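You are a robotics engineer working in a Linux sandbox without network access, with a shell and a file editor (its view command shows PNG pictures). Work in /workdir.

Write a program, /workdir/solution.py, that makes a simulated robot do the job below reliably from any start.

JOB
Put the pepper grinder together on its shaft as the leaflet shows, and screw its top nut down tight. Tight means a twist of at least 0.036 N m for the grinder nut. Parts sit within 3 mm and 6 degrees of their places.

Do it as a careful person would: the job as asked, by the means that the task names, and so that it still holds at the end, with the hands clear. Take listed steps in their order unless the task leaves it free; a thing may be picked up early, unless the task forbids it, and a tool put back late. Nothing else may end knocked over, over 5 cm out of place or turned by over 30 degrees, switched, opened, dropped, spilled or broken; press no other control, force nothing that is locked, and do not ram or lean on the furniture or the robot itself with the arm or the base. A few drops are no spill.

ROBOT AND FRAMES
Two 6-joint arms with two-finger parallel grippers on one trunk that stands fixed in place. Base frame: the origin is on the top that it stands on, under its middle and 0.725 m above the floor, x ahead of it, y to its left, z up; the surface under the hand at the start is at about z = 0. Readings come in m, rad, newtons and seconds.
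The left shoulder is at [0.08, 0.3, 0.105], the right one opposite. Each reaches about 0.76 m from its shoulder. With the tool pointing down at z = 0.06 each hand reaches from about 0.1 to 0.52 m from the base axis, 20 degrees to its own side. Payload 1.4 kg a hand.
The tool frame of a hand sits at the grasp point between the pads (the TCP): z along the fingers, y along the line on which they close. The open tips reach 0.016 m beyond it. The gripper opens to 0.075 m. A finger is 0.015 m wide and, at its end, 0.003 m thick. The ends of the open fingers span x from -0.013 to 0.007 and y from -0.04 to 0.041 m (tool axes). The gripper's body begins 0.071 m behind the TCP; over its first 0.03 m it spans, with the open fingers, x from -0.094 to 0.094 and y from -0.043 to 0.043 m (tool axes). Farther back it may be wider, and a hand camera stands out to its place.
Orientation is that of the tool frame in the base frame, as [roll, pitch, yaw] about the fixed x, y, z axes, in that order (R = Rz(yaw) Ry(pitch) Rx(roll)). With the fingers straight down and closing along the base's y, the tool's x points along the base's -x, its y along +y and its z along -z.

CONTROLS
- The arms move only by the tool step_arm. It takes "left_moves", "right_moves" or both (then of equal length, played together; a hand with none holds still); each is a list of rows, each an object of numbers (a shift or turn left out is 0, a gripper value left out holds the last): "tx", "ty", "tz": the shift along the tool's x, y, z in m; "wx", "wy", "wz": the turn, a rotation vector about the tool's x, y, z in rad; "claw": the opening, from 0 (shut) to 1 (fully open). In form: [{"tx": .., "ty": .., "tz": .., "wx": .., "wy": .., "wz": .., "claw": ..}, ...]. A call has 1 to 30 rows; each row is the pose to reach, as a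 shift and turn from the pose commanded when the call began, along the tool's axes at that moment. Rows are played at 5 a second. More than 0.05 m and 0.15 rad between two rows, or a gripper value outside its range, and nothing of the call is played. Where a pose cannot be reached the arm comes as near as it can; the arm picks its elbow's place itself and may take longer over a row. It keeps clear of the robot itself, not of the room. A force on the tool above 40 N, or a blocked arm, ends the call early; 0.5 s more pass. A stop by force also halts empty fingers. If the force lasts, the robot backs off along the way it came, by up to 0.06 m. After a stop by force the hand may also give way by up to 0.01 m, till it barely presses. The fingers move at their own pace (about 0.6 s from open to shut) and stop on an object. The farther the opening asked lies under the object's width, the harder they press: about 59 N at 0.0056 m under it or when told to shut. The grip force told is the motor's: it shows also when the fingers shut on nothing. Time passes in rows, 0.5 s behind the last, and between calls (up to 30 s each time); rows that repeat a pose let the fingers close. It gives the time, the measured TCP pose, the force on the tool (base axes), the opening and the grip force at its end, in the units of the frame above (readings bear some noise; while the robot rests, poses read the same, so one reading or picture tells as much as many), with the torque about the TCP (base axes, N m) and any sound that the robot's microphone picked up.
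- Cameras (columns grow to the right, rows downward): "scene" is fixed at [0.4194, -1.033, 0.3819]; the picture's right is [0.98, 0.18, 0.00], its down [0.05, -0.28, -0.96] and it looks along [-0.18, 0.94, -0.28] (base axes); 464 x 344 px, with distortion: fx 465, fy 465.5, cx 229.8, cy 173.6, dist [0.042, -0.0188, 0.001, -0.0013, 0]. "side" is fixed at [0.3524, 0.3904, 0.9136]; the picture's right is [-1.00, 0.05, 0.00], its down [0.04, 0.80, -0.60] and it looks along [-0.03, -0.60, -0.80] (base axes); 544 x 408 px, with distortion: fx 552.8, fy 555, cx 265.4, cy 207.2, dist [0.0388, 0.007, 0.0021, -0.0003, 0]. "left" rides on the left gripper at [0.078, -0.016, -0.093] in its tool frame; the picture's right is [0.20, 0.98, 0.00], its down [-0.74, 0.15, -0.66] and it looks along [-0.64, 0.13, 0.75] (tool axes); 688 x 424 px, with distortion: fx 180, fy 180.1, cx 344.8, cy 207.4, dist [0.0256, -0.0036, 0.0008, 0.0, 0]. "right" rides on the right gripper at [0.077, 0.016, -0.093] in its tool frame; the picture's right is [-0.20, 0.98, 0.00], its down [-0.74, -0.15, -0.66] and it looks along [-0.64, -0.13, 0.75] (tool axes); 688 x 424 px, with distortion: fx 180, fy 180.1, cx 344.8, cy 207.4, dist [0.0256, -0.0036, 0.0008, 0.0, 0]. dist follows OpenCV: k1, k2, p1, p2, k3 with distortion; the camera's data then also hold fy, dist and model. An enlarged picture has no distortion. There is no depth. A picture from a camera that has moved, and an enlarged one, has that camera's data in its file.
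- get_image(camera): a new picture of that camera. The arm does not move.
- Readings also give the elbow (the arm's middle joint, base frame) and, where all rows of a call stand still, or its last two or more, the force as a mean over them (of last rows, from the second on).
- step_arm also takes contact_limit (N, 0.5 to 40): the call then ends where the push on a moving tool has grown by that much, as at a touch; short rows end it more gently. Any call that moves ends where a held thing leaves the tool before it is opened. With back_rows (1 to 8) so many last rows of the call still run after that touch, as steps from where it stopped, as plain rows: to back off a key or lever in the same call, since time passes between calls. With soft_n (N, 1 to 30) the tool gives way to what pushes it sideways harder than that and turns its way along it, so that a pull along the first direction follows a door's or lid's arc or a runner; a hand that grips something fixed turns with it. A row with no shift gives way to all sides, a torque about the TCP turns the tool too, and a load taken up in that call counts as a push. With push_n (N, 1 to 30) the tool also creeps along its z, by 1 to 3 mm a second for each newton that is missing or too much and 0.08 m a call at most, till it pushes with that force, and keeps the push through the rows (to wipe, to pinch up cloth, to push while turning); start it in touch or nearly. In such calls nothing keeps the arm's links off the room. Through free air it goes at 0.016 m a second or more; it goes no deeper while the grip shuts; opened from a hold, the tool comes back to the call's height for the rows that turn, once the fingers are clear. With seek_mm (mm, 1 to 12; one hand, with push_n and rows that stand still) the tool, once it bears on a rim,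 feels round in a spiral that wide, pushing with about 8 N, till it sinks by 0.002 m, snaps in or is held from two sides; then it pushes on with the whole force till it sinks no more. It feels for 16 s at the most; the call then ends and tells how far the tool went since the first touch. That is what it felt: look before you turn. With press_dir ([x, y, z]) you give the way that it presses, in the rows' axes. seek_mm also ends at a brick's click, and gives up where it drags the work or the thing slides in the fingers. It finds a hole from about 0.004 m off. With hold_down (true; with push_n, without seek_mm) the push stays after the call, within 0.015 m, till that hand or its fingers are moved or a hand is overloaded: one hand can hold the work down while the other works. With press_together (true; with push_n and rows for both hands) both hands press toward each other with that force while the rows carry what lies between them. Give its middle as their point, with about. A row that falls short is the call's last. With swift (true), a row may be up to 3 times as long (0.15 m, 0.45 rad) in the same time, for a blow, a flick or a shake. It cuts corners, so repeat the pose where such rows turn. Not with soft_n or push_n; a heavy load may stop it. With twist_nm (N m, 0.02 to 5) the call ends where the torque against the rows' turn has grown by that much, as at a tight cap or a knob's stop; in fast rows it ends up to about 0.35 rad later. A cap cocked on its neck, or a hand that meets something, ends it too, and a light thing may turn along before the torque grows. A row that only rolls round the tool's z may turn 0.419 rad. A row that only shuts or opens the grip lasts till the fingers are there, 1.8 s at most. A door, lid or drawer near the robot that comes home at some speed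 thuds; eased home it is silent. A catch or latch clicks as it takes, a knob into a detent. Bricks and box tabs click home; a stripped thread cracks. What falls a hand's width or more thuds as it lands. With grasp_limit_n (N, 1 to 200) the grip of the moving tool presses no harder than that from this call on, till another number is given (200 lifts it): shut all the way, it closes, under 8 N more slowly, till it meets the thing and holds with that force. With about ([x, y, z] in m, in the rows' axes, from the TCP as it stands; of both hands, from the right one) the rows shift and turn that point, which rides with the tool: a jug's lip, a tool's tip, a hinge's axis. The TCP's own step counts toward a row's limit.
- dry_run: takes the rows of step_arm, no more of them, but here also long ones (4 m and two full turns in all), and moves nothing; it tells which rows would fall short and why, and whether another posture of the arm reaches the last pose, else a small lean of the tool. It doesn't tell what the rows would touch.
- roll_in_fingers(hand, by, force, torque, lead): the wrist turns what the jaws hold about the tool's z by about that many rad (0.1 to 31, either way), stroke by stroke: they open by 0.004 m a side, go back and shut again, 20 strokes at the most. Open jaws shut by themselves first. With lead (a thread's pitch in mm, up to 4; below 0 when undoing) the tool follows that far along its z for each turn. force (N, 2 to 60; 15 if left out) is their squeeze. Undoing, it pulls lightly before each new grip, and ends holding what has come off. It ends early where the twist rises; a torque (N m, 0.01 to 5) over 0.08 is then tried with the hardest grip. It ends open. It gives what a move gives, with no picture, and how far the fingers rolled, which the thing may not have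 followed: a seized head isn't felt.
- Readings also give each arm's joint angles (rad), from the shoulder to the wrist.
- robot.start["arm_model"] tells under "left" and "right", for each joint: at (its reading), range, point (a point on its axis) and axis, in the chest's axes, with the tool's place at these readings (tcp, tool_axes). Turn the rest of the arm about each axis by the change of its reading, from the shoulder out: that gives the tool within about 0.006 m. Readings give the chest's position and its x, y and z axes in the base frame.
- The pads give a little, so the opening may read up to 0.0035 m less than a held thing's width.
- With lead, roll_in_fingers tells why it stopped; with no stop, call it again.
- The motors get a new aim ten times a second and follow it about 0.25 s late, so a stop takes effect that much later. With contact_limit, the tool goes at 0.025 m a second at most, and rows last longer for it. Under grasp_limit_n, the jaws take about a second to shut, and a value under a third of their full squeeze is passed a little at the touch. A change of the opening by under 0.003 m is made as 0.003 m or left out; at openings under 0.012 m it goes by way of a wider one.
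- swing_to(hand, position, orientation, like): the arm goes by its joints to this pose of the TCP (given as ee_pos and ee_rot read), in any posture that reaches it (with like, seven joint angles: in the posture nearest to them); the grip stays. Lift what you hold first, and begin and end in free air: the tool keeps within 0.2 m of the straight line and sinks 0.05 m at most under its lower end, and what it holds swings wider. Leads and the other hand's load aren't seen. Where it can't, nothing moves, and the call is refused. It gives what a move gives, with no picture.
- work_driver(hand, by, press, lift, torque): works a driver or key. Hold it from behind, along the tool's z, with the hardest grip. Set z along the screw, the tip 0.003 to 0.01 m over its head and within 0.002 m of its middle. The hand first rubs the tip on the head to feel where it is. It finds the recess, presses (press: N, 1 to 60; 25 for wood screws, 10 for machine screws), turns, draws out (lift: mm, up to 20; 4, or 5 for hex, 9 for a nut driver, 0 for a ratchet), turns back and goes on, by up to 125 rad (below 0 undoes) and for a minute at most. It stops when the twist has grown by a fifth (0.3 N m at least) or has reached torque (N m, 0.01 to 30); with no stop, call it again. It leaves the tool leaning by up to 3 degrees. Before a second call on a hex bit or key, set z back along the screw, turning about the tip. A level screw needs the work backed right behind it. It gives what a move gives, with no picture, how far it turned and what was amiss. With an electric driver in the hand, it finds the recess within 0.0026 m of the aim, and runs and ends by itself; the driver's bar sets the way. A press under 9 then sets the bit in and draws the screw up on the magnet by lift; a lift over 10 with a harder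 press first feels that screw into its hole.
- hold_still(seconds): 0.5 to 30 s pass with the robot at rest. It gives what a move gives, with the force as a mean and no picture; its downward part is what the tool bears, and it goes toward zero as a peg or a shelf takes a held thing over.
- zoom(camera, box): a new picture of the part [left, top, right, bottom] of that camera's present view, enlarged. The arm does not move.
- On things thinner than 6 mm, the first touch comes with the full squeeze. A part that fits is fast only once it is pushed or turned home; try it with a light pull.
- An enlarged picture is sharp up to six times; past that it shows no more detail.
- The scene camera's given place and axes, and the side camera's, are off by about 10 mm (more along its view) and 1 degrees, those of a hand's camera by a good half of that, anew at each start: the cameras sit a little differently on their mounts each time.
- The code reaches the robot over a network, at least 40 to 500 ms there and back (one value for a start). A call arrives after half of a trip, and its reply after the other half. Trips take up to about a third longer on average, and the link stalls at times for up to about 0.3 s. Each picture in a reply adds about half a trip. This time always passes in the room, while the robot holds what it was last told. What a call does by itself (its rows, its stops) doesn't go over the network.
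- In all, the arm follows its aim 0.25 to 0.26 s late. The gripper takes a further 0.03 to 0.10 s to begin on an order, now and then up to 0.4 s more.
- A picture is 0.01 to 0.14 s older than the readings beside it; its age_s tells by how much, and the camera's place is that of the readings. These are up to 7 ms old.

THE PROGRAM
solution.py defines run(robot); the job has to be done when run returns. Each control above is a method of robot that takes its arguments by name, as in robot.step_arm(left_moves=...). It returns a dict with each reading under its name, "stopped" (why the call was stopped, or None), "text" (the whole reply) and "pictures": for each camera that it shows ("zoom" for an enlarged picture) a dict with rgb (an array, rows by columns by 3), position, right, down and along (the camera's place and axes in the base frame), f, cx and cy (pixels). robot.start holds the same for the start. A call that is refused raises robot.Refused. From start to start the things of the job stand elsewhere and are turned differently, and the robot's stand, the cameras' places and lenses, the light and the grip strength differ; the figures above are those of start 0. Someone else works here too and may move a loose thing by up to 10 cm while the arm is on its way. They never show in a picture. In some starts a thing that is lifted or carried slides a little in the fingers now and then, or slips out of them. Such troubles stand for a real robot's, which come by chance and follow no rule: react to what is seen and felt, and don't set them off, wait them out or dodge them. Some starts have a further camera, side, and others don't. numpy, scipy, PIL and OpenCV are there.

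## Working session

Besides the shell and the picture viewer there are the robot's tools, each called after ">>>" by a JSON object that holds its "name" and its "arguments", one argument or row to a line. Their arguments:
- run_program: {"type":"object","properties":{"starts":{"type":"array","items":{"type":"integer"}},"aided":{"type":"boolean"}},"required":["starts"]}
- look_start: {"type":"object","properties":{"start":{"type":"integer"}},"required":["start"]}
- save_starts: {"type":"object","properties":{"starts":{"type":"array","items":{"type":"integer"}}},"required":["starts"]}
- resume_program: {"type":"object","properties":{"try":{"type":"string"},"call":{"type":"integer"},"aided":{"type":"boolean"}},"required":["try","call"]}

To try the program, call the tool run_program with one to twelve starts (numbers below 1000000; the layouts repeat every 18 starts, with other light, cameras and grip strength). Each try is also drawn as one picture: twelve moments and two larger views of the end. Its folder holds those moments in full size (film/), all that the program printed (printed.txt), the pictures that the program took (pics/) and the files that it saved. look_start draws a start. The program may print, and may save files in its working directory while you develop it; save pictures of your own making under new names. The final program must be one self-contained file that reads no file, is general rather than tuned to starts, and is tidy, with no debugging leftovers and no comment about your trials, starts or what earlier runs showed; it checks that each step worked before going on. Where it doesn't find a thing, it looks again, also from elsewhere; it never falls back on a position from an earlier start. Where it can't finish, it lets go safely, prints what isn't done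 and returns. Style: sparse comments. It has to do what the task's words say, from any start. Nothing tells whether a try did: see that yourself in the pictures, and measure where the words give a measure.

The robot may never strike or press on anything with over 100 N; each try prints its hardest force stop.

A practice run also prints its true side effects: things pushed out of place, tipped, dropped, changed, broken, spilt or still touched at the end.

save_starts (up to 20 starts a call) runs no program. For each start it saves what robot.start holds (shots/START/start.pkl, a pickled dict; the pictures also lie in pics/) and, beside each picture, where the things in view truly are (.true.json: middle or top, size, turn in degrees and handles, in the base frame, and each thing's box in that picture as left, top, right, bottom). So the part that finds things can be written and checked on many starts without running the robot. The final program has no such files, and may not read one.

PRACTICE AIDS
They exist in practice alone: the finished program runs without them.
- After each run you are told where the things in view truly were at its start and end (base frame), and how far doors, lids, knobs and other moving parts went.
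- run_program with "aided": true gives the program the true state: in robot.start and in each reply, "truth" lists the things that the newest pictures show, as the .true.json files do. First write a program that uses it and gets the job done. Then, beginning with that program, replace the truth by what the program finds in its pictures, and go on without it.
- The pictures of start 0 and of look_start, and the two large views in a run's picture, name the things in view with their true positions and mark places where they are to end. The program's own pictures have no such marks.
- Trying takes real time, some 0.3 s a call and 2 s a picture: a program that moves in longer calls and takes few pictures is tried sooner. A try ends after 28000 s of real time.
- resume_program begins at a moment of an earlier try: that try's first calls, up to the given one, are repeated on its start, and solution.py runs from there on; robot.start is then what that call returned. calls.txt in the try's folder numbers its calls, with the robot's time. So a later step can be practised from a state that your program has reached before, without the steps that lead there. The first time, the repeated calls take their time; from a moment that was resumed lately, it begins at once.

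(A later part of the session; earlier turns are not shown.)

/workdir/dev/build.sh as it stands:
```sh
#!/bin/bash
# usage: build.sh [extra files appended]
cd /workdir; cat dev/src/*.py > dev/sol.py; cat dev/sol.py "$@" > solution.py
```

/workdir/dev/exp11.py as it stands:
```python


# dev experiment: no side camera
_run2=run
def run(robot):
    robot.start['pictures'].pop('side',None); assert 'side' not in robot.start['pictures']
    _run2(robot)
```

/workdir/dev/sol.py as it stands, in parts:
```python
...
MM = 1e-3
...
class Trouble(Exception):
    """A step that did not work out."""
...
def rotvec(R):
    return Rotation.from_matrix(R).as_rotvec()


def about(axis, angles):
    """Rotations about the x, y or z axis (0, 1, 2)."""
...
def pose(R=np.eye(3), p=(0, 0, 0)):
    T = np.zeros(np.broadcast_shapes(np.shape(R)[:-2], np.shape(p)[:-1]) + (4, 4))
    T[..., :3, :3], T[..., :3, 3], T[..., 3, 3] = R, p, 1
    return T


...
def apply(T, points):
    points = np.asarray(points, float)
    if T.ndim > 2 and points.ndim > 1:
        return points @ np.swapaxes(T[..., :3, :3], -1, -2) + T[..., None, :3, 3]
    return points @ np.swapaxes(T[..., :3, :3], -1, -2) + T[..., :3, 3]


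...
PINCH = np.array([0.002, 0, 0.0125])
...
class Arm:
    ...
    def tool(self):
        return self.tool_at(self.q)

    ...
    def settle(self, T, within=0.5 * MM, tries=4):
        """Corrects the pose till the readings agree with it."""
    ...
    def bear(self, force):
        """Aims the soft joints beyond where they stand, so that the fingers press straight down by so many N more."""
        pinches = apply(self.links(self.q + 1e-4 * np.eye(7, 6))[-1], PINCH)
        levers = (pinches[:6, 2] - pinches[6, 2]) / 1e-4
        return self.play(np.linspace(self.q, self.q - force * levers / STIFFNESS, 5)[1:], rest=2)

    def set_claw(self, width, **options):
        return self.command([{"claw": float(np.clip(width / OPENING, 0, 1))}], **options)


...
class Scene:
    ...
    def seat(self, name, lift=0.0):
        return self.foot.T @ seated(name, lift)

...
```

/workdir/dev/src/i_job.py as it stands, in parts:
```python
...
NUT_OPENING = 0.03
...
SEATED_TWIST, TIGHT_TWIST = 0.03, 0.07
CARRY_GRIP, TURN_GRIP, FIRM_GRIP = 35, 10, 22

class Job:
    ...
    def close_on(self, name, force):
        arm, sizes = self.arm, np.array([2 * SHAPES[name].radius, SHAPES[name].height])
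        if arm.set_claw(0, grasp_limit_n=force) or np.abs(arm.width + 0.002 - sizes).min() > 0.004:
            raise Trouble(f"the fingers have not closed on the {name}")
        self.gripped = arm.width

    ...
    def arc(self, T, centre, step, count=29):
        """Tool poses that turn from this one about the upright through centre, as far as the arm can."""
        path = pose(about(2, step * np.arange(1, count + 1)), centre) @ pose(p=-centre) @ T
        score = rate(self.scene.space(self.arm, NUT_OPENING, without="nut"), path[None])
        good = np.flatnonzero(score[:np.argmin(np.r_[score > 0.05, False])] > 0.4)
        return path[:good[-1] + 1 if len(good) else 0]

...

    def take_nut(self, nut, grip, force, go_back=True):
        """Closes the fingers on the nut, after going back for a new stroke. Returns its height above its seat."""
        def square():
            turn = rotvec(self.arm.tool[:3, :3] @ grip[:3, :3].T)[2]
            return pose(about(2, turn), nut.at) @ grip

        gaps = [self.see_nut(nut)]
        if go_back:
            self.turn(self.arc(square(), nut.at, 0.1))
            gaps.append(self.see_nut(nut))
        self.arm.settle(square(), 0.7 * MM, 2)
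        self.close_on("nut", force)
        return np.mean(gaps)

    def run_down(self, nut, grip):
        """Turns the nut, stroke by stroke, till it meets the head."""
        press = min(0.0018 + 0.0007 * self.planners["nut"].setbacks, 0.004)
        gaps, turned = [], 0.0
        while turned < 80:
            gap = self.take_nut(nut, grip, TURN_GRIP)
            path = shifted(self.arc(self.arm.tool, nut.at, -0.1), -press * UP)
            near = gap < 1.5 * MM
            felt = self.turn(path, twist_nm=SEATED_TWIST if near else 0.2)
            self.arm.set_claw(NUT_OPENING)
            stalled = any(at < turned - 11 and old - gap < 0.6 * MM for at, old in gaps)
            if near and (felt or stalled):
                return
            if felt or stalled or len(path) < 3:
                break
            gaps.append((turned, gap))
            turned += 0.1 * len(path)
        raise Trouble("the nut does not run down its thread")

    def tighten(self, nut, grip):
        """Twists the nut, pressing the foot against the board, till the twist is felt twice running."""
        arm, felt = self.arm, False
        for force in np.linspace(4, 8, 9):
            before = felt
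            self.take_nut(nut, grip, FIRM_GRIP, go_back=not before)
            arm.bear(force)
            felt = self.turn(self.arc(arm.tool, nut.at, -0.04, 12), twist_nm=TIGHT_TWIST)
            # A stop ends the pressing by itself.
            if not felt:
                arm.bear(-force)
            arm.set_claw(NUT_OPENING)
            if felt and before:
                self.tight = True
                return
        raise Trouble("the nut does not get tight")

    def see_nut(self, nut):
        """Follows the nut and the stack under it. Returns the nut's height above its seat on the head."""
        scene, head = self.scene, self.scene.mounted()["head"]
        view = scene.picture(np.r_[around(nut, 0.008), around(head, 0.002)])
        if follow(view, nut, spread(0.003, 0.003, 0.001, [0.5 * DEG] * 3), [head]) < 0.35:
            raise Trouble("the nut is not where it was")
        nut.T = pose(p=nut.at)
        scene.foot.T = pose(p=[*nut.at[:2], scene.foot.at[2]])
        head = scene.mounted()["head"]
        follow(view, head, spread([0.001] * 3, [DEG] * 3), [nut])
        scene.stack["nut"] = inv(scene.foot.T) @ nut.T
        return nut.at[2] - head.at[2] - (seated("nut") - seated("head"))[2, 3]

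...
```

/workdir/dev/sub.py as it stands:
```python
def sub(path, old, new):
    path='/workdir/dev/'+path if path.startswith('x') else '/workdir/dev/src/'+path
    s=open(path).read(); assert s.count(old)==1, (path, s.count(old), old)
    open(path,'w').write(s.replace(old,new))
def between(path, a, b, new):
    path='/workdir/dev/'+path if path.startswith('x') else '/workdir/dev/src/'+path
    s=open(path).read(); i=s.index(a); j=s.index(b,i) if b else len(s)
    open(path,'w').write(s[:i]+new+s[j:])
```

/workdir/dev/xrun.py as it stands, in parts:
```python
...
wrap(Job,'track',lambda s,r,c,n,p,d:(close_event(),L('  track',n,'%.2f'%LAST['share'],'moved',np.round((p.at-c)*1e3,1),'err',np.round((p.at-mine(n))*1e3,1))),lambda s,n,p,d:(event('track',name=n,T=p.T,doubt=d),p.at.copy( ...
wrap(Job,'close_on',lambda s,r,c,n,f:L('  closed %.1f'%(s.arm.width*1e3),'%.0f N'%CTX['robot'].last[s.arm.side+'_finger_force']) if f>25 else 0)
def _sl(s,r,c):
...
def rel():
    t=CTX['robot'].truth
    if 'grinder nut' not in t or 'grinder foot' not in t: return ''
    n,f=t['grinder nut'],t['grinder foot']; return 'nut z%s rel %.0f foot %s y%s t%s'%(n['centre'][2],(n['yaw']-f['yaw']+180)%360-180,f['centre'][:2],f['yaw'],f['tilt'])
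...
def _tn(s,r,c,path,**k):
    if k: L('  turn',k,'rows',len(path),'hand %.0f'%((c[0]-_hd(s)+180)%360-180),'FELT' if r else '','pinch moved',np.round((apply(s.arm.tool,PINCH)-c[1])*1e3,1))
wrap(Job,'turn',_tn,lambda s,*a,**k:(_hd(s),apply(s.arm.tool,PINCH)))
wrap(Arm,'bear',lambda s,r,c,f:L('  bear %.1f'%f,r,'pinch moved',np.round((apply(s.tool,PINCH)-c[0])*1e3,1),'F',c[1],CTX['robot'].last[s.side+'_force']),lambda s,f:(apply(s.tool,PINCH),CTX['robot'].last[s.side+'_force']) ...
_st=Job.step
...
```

```bash
cd /workdir && for r in 028_start96 028_start114 030_start233; do grep "nut gap\|  turn \|bear\|measure nut" runs/$r/log.txt | tail -$([ $r = 030_start233 ] && echo 32 || echo 17) | cut -c1-170; echo; done; cat dev/exp9.py
```

```text
 609   nut gap 0.88 [0.77, 0.82] | nut z0.148 rel -69 foot [0.453, 0.07] y-12.0 t0
 613   turn {'twist_nm': 0.03} rows 20 hand 114  pinch moved [ 0.4 -2.2 -0.5]
 615   nut gap 0.39 [0.8, 0.85] | nut z0.148 rel -179 foot [0.454, 0.07] y-14.0 t0
 617   nut gap 0.52 [0.77, 0.81] | nut z0.148 rel -179 foot [0.454, 0.07] y-14.0 t0
 621   turn {'twist_nm': 0.03} rows 20 hand 114  pinch moved [-0.5 -0.3 -0.9]
 623   nut gap 0.15 [0.79, 0.85] | nut z0.148 rel 67 foot [0.455, 0.07] y-15.0 t0
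 625   nut gap 0.12 [0.77, 0.8] | nut z0.148 rel 67 foot [0.455, 0.07] y-15.0 t0
 629   turn {'twist_nm': 0.03} rows 21 hand 74 FELT pinch moved [ 0.6 -1.3 -0.7]
 631   nut gap -0.17 [0.76, 0.85] | nut z0.147 rel -7 foot [0.456, 0.068] y-22.0 t0
 633   nut gap 0.05 [0.78, 0.81] | nut z0.147 rel -7 foot [0.456, 0.068] y-22.0 t0
 637   bear 4.0 None pinch moved [-0.  -0.6 -0.9] F [2.9, -3.3, 3.6] [2.0, -3.1, 7.2]
 638   turn {'twist_nm': 0.07} rows 12 hand 11 FELT pinch moved [0.1 0.5 0.4]
 640   nut gap -0.24 [0.81, 0.8] | nut z0.147 rel -12 foot [0.456, 0.068] y-23.0 t0
 643   bear 4.5 None pinch moved [-0.   0.1 -1.2] F [0.1, -0.3, -0.1] [-2.7, 1.8, 3.9]
 644   turn {'twist_nm': 0.07} rows 12 hand 3 FELT pinch moved [0.6 0.6 0.3]
 646   nut gap -0.07 [0.78, 0.83] | nut z0.147 rel -4 foot [0.457, 0.068] y-26.0 t0
 653   measure nut above -0.2 beside 0.2 aslant 0.2 [0.73, 0.73] | truth [0.457, 0.068, 0.147] y-30.0 t0 foot [0.457, 0.068, 0.08] y-26.0 t0

 620   nut gap 0.30 [0.79, 0.84] | nut z0.148 rel 86 foot [0.452, 0.069] y-2.0 t0
 622   nut gap 0.23 [0.7, 0.75] | nut z0.148 rel 86 foot [0.452, 0.069] y-2.0 t0
 625   turn {'twist_nm': 0.03} rows 21 hand 88 FELT pinch moved [-0.1 -0.5 -0.4]
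 627   nut gap -0.01 [0.75, 0.85] | nut z0.147 rel -5 foot [0.452, 0.069] y-2.0 t0
 629   nut gap 0.01 [0.77, 0.77] | nut z0.147 rel -5 foot [0.452, 0.069] y-2.0 t0
 633   bear 4.0 None pinch moved [-0.1 -0.3 -0.7] F [3.0, -2.5, 3.3] [-3.2, 2.9, 1.3]
 634   turn {'twist_nm': 0.07} rows 12 hand 27  pinch moved [ 1.1 -0.9 -0.6]
 635   bear -4.0 None pinch moved [0.2 0.2 0.4] F [1.0, -0.2, 3.7] [3.6, -1.1, 1.9]
 637   nut gap -0.09 [0.79, 0.83] | nut z0.147 rel 7 foot [0.452, 0.068] y-11.0 t0
 639   nut gap -0.00 [0.73, 0.79] | nut z0.147 rel 7 foot [0.452, 0.068] y-11.0 t0
 643   bear 4.5 None pinch moved [-0.8 -0.4 -0.6] F [-6.3, 6.2, -1.0] [1.9, -2.6, 5.0]
 644   turn {'twist_nm': 0.07} rows 12 hand 16 FELT pinch moved [1.  1.2 0.4]
 646   nut gap -0.17 [0.78, 0.82] | nut z0.147 rel -15 foot [0.452, 0.068] y-9.0 t0
 648   bear 5.0 None pinch moved [-0.2 -0.  -1. ] F [0.2, -1.3, 0.2] [2.5, -1.6, 7.1]
 649   turn {'twist_nm': 0.07} rows 12 hand 2 FELT pinch moved [ 1.2 -0.5  0.6]
 651   nut gap -0.10 [0.77, 0.84] | nut z0.147 rel -18 foot [0.452, 0.067] y-9.0 t0
 658   measure nut above -0.2 beside 0.8 aslant 0.5 [0.7, 0.7] | truth [0.452, 0.067, 0.147] y-27.0 t0 foot [0.452, 0.067, 0.08] y-9.0 t0

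 747   nut gap 0.05 [0.76, 0.78] | nut z0.148 rel 100 foot [0.359, 0.073] y-20.0 t0
 751   turn {'twist_nm': 0.03} rows 24 hand 137  pinch moved [-0.  -1.5 -1.2]
 753   nut gap -0.12 [0.78, 0.81] | nut z0.148 rel -36 foot [0.36, 0.073] y-22.0 t0
 755   nut gap -0.36 [0.75, 0.76] | nut z0.148 rel -36 foot [0.36, 0.073] y-22.0 t0
 759   turn {'twist_nm': 0.03} rows 25 hand 24 FELT pinch moved [ 1.6  0.2 -0.2]
 761   nut gap -0.22 [0.74, 0.77] | nut z0.147 rel -59 foot [0.361, 0.073] y-22.0 t0
 763   nut gap -0.41 [0.77, 0.74] | nut z0.147 rel -59 foot [0.361, 0.073] y-22.0 t0
 765   bear 4.0 None pinch moved [-0.1  0.5 -0.9] F [1.3, -0.3, -0.5] [-2.2, 2.3, 2.8]
 766   turn {'twist_nm': 0.07} rows 12 hand 10 FELT pinch moved [ 0.2 -0.4  0.2]
 768   nut gap -0.11 [0.73, 0.78] | nut z0.147 rel -55 foot [0.361, 0.073] y-23.0 t0
 772   bear 4.5 None pinch moved [ 0.6  0.8 -0.8] F [0.5, -0.1, 0.1] [-2.3, 1.9, 1.4]
 773   turn {'twist_nm': 0.07} rows 12 hand 27  pinch moved [-0.2 -0.6 -0.2]
 774   bear -4.5 None pinch moved [ 0.3 -0.1  0.7] F [2.0, -2.7, 5.1] [-1.5, 2.0, -2.2]
 776   nut gap -0.23 [0.82, 0.8] | nut z0.148 rel -40 foot [0.361, 0.073] y-33.0 t0
 778   nut gap -0.38 [0.78, 0.78] | nut z0.148 rel -40 foot [0.361, 0.073] y-33.0 t0
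 782   bear 5.0 None pinch moved [-0.9  0.  -0.7] F [-2.3, 4.6, 0.0] [-1.2, 2.9, 0.7]
 783   turn {'twist_nm': 0.07} rows 12 hand 27  pinch moved [ 0.9  0.4 -0.6]
 784   bear -5.0 None pinch moved [0.7 0.2 0.9] F [1.4, -1.4, 4.4] [1.7, -2.0, -0.3]
 786   nut gap -0.24 [0.72, 0.73] | nut z0.147 rel -51 foot [0.361, 0.072] y-39.0 t0
 788   nut gap -0.48 [0.8, 0.7] | nut z0.147 rel -51 foot [0.361, 0.072] y-39.0 t0
 791   bear 5.5 None pinch moved [-0.2  0.5 -0.6] F [-2.7, 2.2, 0.5] [2.3, -1.6, 7.3]
 792   turn {'twist_nm': 0.07} rows 12 hand 27  pinch moved [-0.5  1.6 -1. ]
 793   bear -5.5 None pinch moved [-0.6 -1.4  0.9] F [-0.4, -2.7, 5.8] [0.9, -0.9, 0.1]
 795   nut gap -0.30 [0.8, 0.76] | nut z0.147 rel -57 foot [0.362, 0.073] y-41.0 t0
 797   nut gap -0.47 [0.79, 0.75] | nut z0.147 rel -57 foot [0.362, 0.073] y-41.0 t0
 800   bear 6.0 None pinch moved [-0.3  0.5 -1. ] F [0.7, -1.2, 1.7] [-1.4, 2.2, 3.0]
 801   turn {'twist_nm': 0.07} rows 12 hand 15 FELT pinch moved [0.8 0.4 0.7]
 803   nut gap -0.35 [0.75, 0.72] | nut z0.147 rel -71 foot [0.362, 0.073] y-41.0 t0
 807   bear 6.5 None pinch moved [-1.3 -1.3 -1. ] F [-3.2, 4.8, -1.1] [-0.8, 1.1, 3.2]
 808   turn {'twist_nm': 0.07} rows 12 hand 1 FELT pinch moved [1.4 0.9 0.9]
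 810   nut gap -0.30 [0.76, 0.72] | nut z0.147 rel -73 foot [0.362, 0.073] y-40.0 t0
 817   measure nut above -0.3 beside 0.6 aslant 0.8 [0.8, 0.8] | truth [0.362, 0.073, 0.147] y-113.0 t0 foot [0.362, 0.073, 0.08] y-40.0 t0


RESUME='/workdir/runs/020_start3/state_0456.pkl'
_tighten=Job.tighten
def _t(self,nut,grip):
    _tighten(self,nut,grip)
    L('ramp'); arm=self.arm
    for k,(tw,f) in enumerate(((.05,5),(.07,5),(.09,6),(.09,6),(.11,7),(.13,8),(.13,8),(.16,9),(.2,10))):
        self.take_nut(nut,grip,22 if tw<.1 else 35,go_back=k==5)
        arm.bear(f)
        felt=self.turn(self.arc(arm.tool,nut.at,-.02,20),twist_nm=tw)
        if not felt: arm.bear(-f)
        arm.set_claw(NUT_OPENING)
Job.tighten=_t
```

```bash
cd /workdir && cat > /tmp/e.py <<'E'
exec(open('/workdir/dev/sub.py').read())
sub('i_job.py','CARRY_GRIP, TURN_GRIP, FIRM_GRIP = 35, 10, 22','CARRY_GRIP, TURN_GRIP, FIRM_GRIP = 35, 10, 40')
between('i_job.py','''    def take_nut(self''','''    def run_down''','''    def take_nut(self, nut, grip, force):
        """Goes back for a new stroke and closes the fingers on the nut. Returns its height above its seat."""
        def square():
            turn = rotvec(self.arm.tool[:3, :3] @ grip[:3, :3].T)[2]
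            return pose(about(2, turn), nut.at) @ grip

        gaps = [self.see_nut(nut)]
        self.turn(self.arc(square(), nut.at, 0.1))
        gaps.append(self.see_nut(nut))
        self.arm.settle(square(), 0.7 * MM, 2)
        self.close_on("nut", force)
        return np.mean(gaps)

''')
between('i_job.py','''    def tighten(self''','''    def see_nut''','''    def tighten(self, nut, grip):
        """Twists the nut, pressing the foot against the board, till the twist is felt three times in one grip."""
        arm, felt = self.arm, 0
        for force in np.linspace(4, 8, 12):
            if not felt:
                self.take_nut(nut, grip, FIRM_GRIP)
            arm.bear(force)
            # A stop ends the pressing by itself.
            if self.turn(self.arc(arm.tool, nut.at, -0.04, 12), twist_nm=TIGHT_TWIST):
                felt += 1
            else:
                felt = 0
                arm.bear(-force)
            if felt in (0, 3):
                arm.set_claw(NUT_OPENING)
            if felt == 3:
                self.tight = True
                return
        raise Trouble("the nut does not get tight")

''')
sub('xrun.py',"""'pinch moved',np.round((apply(s.arm.tool,PINCH)-c[1])*1e3,1))""","""'pinch moved',np.round((apply(s.arm.tool,PINCH)-c[1])*1e3,1),'|',rel())""")
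sub('xrun.py',"""CTX['robot'].last[s.side+'_force']),lambda s,f:""","""CTX['robot'].last[s.side+'_force'],'|',rel()),lambda s,f:""")
sub('xrun.py',"""CTX['robot'].last[s.arm.side+'_finger_force']) if f>25""","""CTX['robot'].last[s.arm.side+'_finger_force'],rel() if f>36 else '') if f>25""")
E
python /tmp/e.py && bash dev/build.sh dev/xjob.py dev/xrun.py dev/exp11.py && python dev/lint.py && cp -r dev/src dev/bak/src_033; python -c "print([(s,s%18) for s in (236,237,238,240,241,248,250,246)])"
```

```text
undefined []
unused []
unread attrs []
unknown attrs ['Refused', 'as_matrix', 'as_rotvec', 'choice', 'default_rng', 'dijkstra', 'equations', 'from_euler', 'from_matrix', 'from_rotvec', 'get_image', 'neighbors', 'simplices', 'start', 'step_arm', 'uniform']
lines 2165 long []
[(236, 2), (237, 3), (238, 4), (240, 6), (241, 7), (248, 14), (250, 16), (246, 12)]
```

>>> {"name": "run_program", "arguments": {
  "starts": [236,237,238,240,241,248,250,246],
  "aided": true
}}

```text
start 236: the program ran to its end; ended at 907 s after 593 calls; force stops 0; side effects: none; picture: runs/033_start236/film.png
truly, at the start (base frame, m): grinding cone middle [0.233, -0.217, 0.022], turned 108.0 degrees; grinding ring middle [0.492, -0.173, 0.021], turned -78.0 degrees; grinder barrel middle [0.183, 0.03, 0.05], turned -124.0 degrees; shaft guide middle [0.418, -0.377, 0.008], turned -71.0 degrees; drive collar middle [0.221, -0.076, 0.02], turned -131.0 degrees; grinder head middle [0.385, -0.103, 0.028], turned -176.0 degrees; grinder nut middle [0.293, -0.364, 0.009], turned -93.0 degrees; grinder foot middle [0.297, -0.127, 0.08], turned -45.0 degrees; grinder board middle [0.29, -0.134, 0.006], turned -45.0 degrees; grinder leaflet middle [0.511, 0.039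, 0.133], turned -48.0 degrees; utility room door lever middle [0.381, 0.585, 0.296], turned to -0.0 degrees (shut 0.0, open 40.0)
truly, at the end (base frame, m): grinding cone middle [0.301, -0.119, 0.036], turned 116.0 degrees; grinding ring middle [0.302, -0.119, 0.035], turned 173.0 degrees; grinder barrel middle [0.301, -0.12, 0.063], turned 121.0 degrees; shaft guide middle [0.301, -0.12, 0.1], turned -69.0 degrees; drive collar middle [0.301, -0.12, 0.116], turned 142.0 degrees; grinder head middle [0.301, -0.12, 0.123], turned 77.0 degrees; grinder nut middle [0.301, -0.119, 0.147], turned -98.0 degrees; grinder leaflet middle [0.511, 0.039, 0.133], turned -48.0 degrees; utility room door lever middle [0.381, 0.585, 0.296], turned to -0.0 degrees (shut 0.0, open 40.0); grinder foot middle [0.301, -0.119, 0.08], turned -64.0 degrees
truly, parts that move: utility room door lever turns from 0 (shut) to 40 (open) degrees: -0 at the start, -0 to -0 on the way, -0 at the end
Setback: the guide is not where it was
The grinder is put together and its nut is tight.

start 237: the program ran to its end; ended at 942 s after 660 calls; force stops 0; side effects: none; picture: runs/033_start237/film.png
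truly, at the start (base frame, m): grinding cone middle [0.268, -0.189, 0.022], turned 29.0 degrees; grinding ring middle [0.544, -0.166, 0.021], turned 96.0 degrees; grinder barrel middle [0.248, 0.207, 0.025], turned 20.0 degrees; shaft guide middle [0.338, -0.256, 0.02], turned -156.0 degrees; drive collar middle [0.287, 0.058, 0.02], turned -133.0 degrees; grinder head middle [0.376, 0.025, 0.028], turned 76.0 degrees; grinder nut middle [0.1, -0.04, 0.021], turned 90.0 degrees; grinder foot middle [0.332, -0.092, 0.08], turned -45.0 degrees; grinder board middle [0.325, -0.099, 0.006], turned -45.0 degrees; grinder leaflet middle [0.558, 0.081, 0.133], turned -46.0 degrees; utility room door lever middle [0.416, 0.62, 0.296], turned to -0.0 degrees (shut 0.0, open 40.0)
truly, at the end (base frame, m): grinding cone middle [0.336, -0.087, 0.036], turned 59.0 degrees; grinding ring middle [0.337, -0.087, 0.035], turned 144.0 degrees; grinder barrel middle [0.337, -0.088, 0.063], turned -119.0 degrees; shaft guide middle [0.336, -0.087, 0.1], turned -104.0 degrees; drive collar middle [0.336, -0.087, 0.116], turned 87.0 degrees; grinder head middle [0.336, -0.087, 0.123], turned -44.0 degrees; grinder nut middle [0.336, -0.087, 0.147], turned -10.0 degrees; grinder leaflet middle [0.558, 0.081, 0.133], turned -46.0 degrees; utility room door lever middle [0.416, 0.62, 0.296], turned to -0.0 degrees (shut 0.0, open 40.0); grinder foot middle [0.336, -0.087, 0.08], turned -59.0 degrees; grinder board middle [0.325, -0.099, 0.006], turned -45.0 degrees
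truly, parts that move: utility room door lever turns from 0 (shut) to 40 (open) degrees: -0 at the start, -0 to -0 on the way, -0 at the end; brown mailer front wall turns from 90 (shut) to 0 (open) degrees: -0 at the start, -0 to -0 on the way, -0 at the end; brown mailer right front ear turns from 90 (shut) to 0 (open) degrees: -0 at the start, -0 to -0 on the way, -0 at the end; brown mailer left front ear turns from 90 (shut) to 0 (open) degrees: -0 at the start, -0 to -0 on the way, -0 at the end
The grinder is put together and its nut is tight.

start 238: the program ran to its end; ended at 862 s after 568 calls; force stops 0; side effects: none; picture: runs/033_start238/film.png
truly, at the start (base frame, m): grinding cone middle [0.409, -0.371, 0.022], turned -13.0 degrees; grinding ring middle [0.505, -0.165, 0.021], turned -121.0 degrees; grinder barrel middle [0.221, -0.025, 0.05], turned -172.0 degrees; shaft guide middle [0.361, -0.302, 0.02], turned -5.0 degrees; drive collar middle [0.429, -0.059, 0.02], turned -79.0 degrees; grinder head middle [0.33, -0.049, 0.028], turned 18.0 degrees; grinder nut middle [0.336, -0.175, 0.021], turned -136.0 degrees; grinder foot middle [0.368, -0.127, 0.08], turned -45.0 degrees; grinder board middle [0.361, -0.134, 0.006], turned -45.0 degrees; grinder leaflet middle [0.565, 0.048, 0.133], turned -46.0 degrees; utility room door lever middle [0.451, 0.585, 0.296], turned to -0.0 degrees (shut 0.0, open 40.0)
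truly, at the end (base frame, m): grinding cone middle [0.374, -0.125, 0.036], turned 10.0 degrees; grinding ring middle [0.374, -0.125, 0.035], turned 159.0 degrees; grinder barrel middle [0.374, -0.125, 0.063], turned 57.0 degrees; shaft guide middle [0.374, -0.124, 0.1], turned 23.0 degrees; grinder head middle [0.375, -0.124, 0.123], turned 34.0 degrees; grinder nut middle [0.374, -0.124, 0.147], turned -166.0 degrees; grinder leaflet middle [0.565, 0.048, 0.133], turned -46.0 degrees; utility room door lever middle [0.451, 0.585, 0.296], turned to -0.0 degrees (shut 0.0, open 40.0); grinder foot middle [0.374, -0.124, 0.08], turned -77.0 degrees; grinder board middle [0.361, -0.134, 0.006], turned -45.0 degrees
truly, parts that move: utility room door lever turns from 0 (shut) to 40 (open) degrees: -0 at the start, -0 to -0 on the way, -0 at the end
The grinder is put together and its nut is tight.

start 240: the program ran to its end; ended at 1096 s after 657 calls; force stops 0; side effects: none; picture: runs/033_start240/film.png
truly, at the start (base frame, m): grinding cone middle [0.378, -0.051, 0.022], turned 26.0 degrees; grinding ring middle [0.651, 0.079, 0.021], turned 167.0 degrees; grinder barrel middle [0.341, 0.114, 0.05], turned -85.0 degrees; shaft guide middle [0.501, -0.084, 0.02], turned -88.0 degrees; drive collar middle [0.275, 0.22, 0.008], turned -141.0 degrees; grinder head middle [0.507, 0.158, 0.028], turned 67.0 degrees; grinder nut middle [0.416, -0.104, 0.009], turned -99.0 degrees; grinder leaflet middle [0.449, 0.349, 0.133], turned -1.0 degrees; grinder foot middle [0.45, 0.07, 0.08], turned 0.0 degrees; grinder board middle [0.45, 0.06, 0.006], turned 0.0 degrees
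truly, at the end (base frame, m): grinding cone middle [0.459, 0.07, 0.036], turned 47.0 degrees; grinding ring middle [0.459, 0.069, 0.035], turned 77.0 degrees; grinder barrel middle [0.459, 0.069, 0.063], turned -132.0 degrees; shaft guide middle [0.459, 0.069, 0.1], turned -101.0 degrees; drive collar middle [0.459, 0.07, 0.116], turned 164.0 degrees; grinder head middle [0.459, 0.07, 0.123], turned 83.0 degrees; grinder nut middle [0.459, 0.07, 0.147], turned -34.0 degrees; grinder leaflet middle [0.449, 0.349, 0.133], turned -1.0 degrees; grinder foot middle [0.459, 0.07, 0.08], turned -17.0 degrees; grinder board middle [0.45, 0.06, 0.006], turned 0.0 degrees
Setback: the hand has met something
Setback: the head is not where it was
The grinder is put together and its nut is tight.

start 241: the program ran to its end; ended at 937 s after 556 calls; force stops 0; side effects: none; picture: runs/033_start241/film.png
truly, at the start (base frame, m): grinding cone middle [0.279, -0.202, 0.022], turned -124.0 degrees; grinding ring middle [0.5, -0.153, 0.021], turned 28.0 degrees; grinder barrel middle [0.457, -0.078, 0.05], turned 86.0 degrees; shaft guide middle [0.394, -0.316, 0.02], turned 13.0 degrees; drive collar middle [0.412, 0.017, 0.02], turned -31.0 degrees; grinder head middle [0.313, -0.078, 0.028], turned 156.0 degrees; grinder nut middle [0.499, -0.408, 0.009], turned -95.0 degrees; grinder foot middle [0.403, -0.163, 0.08], turned -45.0 degrees; grinder board middle [0.396, -0.17, 0.006], turned -45.0 degrees; grinder leaflet middle [0.541, 0.068, 0.133], turned -44.0 degrees; utility room door lever middle [0.487, 0.549, 0.296], turned to -0.0 degrees (shut 0.0, open 40.0)
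truly, at the end (base frame, m): grinding cone middle [0.403, -0.162, 0.036], turned -60.0 degrees; grinding ring middle [0.402, -0.162, 0.035], turned -48.0 degrees; grinder barrel middle [0.402, -0.162, 0.063], turned 123.0 degrees; shaft guide middle [0.403, -0.162, 0.1], turned 58.0 degrees; drive collar middle [0.403, -0.162, 0.116], turned -44.0 degrees; grinder head middle [0.404, -0.162, 0.123], turned -167.0 degrees; grinder nut middle [0.404, -0.162, 0.147], turned -8.0 degrees; grinder leaflet middle [0.541, 0.068, 0.133], turned -44.0 degrees; utility room door lever middle [0.487, 0.549, 0.296], turned to -0.0 degrees (shut 0.0, open 40.0)
truly, parts that move: utility room door lever turns from 0 (shut) to 40 (open) degrees: -0 at the start, -0 to -0 on the way, -0 at the end
The grinder is put together and its nut is tight.

start 248: the program ran to its end; ended at 1196 s after 856 calls; force stops 0; side effects: none; picture: runs/033_start248/film.png
truly, at the start (base frame, m): grinding cone middle [0.219, -0.019, 0.022], turned 98.0 degrees; grinding ring middle [0.425, 0.183, 0.021], turned -5.0 degrees; grinder barrel middle [0.177, 0.155, 0.05], turned -76.0 degrees; shaft guide middle [0.363, -0.031, 0.02], turned 50.0 degrees; drive collar middle [0.244, 0.226, 0.008], turned 0.0 degrees; grinder head middle [0.268, 0.059, 0.028], turned -17.0 degrees; grinder nut middle [0.598, -0.056, 0.009], turned -101.0 degrees; grinder leaflet middle [0.354, 0.343, 0.133], turned -2.0 degrees; grinder foot middle [0.35, 0.07, 0.08], turned 0.0 degrees; grinder board middle [0.35, 0.06, 0.006], turned 0.0 degrees
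truly, at the end (base frame, m): grinding cone middle [0.355, 0.077, 0.036], turned 133.0 degrees; grinding ring middle [0.354, 0.077, 0.035], turned 13.0 degrees; grinder barrel middle [0.353, 0.078, 0.063], turned -68.0 degrees; shaft guide middle [0.353, 0.077, 0.1], turned 83.0 degrees; drive collar middle [0.354, 0.077, 0.116], turned -85.0 degrees; grinder head middle [0.353, 0.077, 0.123], turned 16.0 degrees; grinder nut middle [0.354, 0.077, 0.147], turned -113.0 degrees; grinder leaflet middle [0.354, 0.343, 0.133], turned -2.0 degrees; grinder foot middle [0.354, 0.077, 0.08], turned -12.0 degrees; grinder board middle [0.35, 0.06, 0.006], turned 0.0 degrees
Setback: the cone is not where it was
The grinder is put together and its nut is tight.

start 250: the program ran to its end; ended at 933 s after 631 calls; force stops 0; side effects: none; picture: runs/033_start250/film.png
truly, at the start (base frame, m): grinding cone middle [0.466, -0.366, 0.022], turned -105.0 degrees; grinding ring middle [0.518, -0.33, 0.021], turned 57.0 degrees; grinder barrel middle [0.263, 0.01, 0.026], turned -140.0 degrees; shaft guide middle [0.332, -0.272, 0.02], turned 99.0 degrees; drive collar middle [0.515, -0.26, 0.02], turned 87.0 degrees; grinder head middle [0.59, -0.224, 0.028], turned 59.0 degrees; grinder nut middle [0.276, -0.181, 0.021], turned 5.0 degrees; grinder foot middle [0.438, -0.198, 0.08], turned -45.0 degrees; grinder board middle [0.431, -0.205, 0.006], turned -45.0 degrees; utility room door lever middle [0.522, 0.514, 0.296], turned to -0.0 degrees (shut 0.0, open 40.0); grinder leaflet middle [0.669, -0.058, 0.133], turned -45.0 degrees; box leaflet middle [0.303, 0.31, -0.212], turned -45.0 degrees
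truly, at the end (base frame, m): grinding cone middle [0.444, -0.193, 0.036], turned -129.0 degrees; grinding ring middle [0.445, -0.193, 0.035], turned 72.0 degrees; grinder barrel middle [0.444, -0.193, 0.063], turned 151.0 degrees; shaft guide middle [0.444, -0.193, 0.1], turned 130.0 degrees; drive collar middle [0.443, -0.192, 0.116], turned 68.0 degrees; grinder head middle [0.443, -0.193, 0.123], turned 94.0 degrees; grinder nut middle [0.443, -0.193, 0.147], turned 73.0 degrees; utility room door lever middle [0.522, 0.514, 0.296], turned to -0.0 degrees (shut 0.0, open 40.0); box leaflet middle [0.303, 0.31, -0.212], turned -45.0 degrees; grinder leaflet middle [0.669, -0.058, 0.133], turned -45.0 degrees
truly, parts that move: utility room door lever turns from 0 (shut) to 40 (open) degrees: -0 at the start, -0 to -0 on the way, -0 at the end
The grinder is put together and its nut is tight.

start 246: the program ran to its end; ended at 1206 s after 711 calls; force stops 0; side effects: none; picture: runs/033_start246/film.png
truly, at the start (base frame, m): grinding cone middle [0.472, -0.352, 0.015], turned -46.0 degrees; grinding ring middle [0.509, -0.249, 0.021], turned -157.0 degrees; grinder barrel middle [0.306, 0.076, 0.05], turned -116.0 degrees; shaft guide middle [0.298, -0.221, 0.02], turned -68.0 degrees; drive collar middle [0.406, -0.204, 0.02], turned -85.0 degrees; grinder head middle [0.437, -0.081, 0.028], turned -168.0 degrees; grinder nut middle [0.232, -0.198, 0.021], turned -46.0 degrees; grinder foot middle [0.368, -0.127, 0.08], turned -45.0 degrees; grinder board middle [0.361, -0.134, 0.006], turned -45.0 degrees; grinder leaflet middle [0.587, 0.033, 0.133], turned -42.0 degrees; box leaflet middle [0.232, 0.381, -0.212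], turned -45.0 degrees
truly, at the end (base frame, m): grinding cone middle [0.369, -0.123, 0.036], turned 4.0 degrees; grinding ring middle [0.368, -0.124, 0.035], turned -178.0 degrees; grinder barrel middle [0.367, -0.125, 0.063], turned 132.0 degrees; shaft guide middle [0.368, -0.123, 0.1], turned -18.0 degrees; drive collar middle [0.368, -0.123, 0.116], turned -174.0 degrees; grinder head middle [0.368, -0.123, 0.123], turned -143.0 degrees; grinder nut middle [0.369, -0.123, 0.147], turned 40.0 degrees; grinder leaflet middle [0.587, 0.033, 0.133], turned -42.0 degrees; box leaflet middle [0.232, 0.381, -0.212], turned -45.0 degrees; grinder foot middle [0.369, -0.123, 0.08], turned -51.0 degrees; grinder board middle [0.361, -0.134, 0.006], turned -45.0 degrees
truly, parts that move: utility room door lever turns from 0 (shut) to 40 (open) degrees: -0 at the start, -0 to -0 on the way, -0 at the end
The grinder is put together and its nut is tight.
```

```bash
cd /workdir && ls runs | tail -12
```

```text
031_start62
031_start63
031_start65
032_start62
033_start236
033_start237
033_start238
033_start240
033_start241
033_start246
033_start248
033_start250
Regrasp idea: tip parts upright on the board with <=20deg residual tilt; upside-down -> lying -> upright.
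Written so far in dev/src: a_base (math), b_shapes (Lathe/Hull/Union/Balls), c_parts (dims), d_vision (Estimate, View, fit, support), e_arm (Arm: FK/IK, Kalman errors, play/move/swing), f_space (collision, route). dev/dbg.py draw()/grid() overlays. dev/t1.py truth(i) helper.
POST leans backward; leaflet lean .147 (fix in src)
Foot is LOOSE (rubber pad 2mm, disc top z=.026). Cone grasp+in-hand fit work (run 009). lean>45 hides the disc from the camera.
run 026 (aided 90,91,92,97,88,89,96,85): 7 ok; 96 failed (collar on table, arm stopped, phantom load loop); 92 two force stops; 85 setbacks. backup dev/bak/src_026
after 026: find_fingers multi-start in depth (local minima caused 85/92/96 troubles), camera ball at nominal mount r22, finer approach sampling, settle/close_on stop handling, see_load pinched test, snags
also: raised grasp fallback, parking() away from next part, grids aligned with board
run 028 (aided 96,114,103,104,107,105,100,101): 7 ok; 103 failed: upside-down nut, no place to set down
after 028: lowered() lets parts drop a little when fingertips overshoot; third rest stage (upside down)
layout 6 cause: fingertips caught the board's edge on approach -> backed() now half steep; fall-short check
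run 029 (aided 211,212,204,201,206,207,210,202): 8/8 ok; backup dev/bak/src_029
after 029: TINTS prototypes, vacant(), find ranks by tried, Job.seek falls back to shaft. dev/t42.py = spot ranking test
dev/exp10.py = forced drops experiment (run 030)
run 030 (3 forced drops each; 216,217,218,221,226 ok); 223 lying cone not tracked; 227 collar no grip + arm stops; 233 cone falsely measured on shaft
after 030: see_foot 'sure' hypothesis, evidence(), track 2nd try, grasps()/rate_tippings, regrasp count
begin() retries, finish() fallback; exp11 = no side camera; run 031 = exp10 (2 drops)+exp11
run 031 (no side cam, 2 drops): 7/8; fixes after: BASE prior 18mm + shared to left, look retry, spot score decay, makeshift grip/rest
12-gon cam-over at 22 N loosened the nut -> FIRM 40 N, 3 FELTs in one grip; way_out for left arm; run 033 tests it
```

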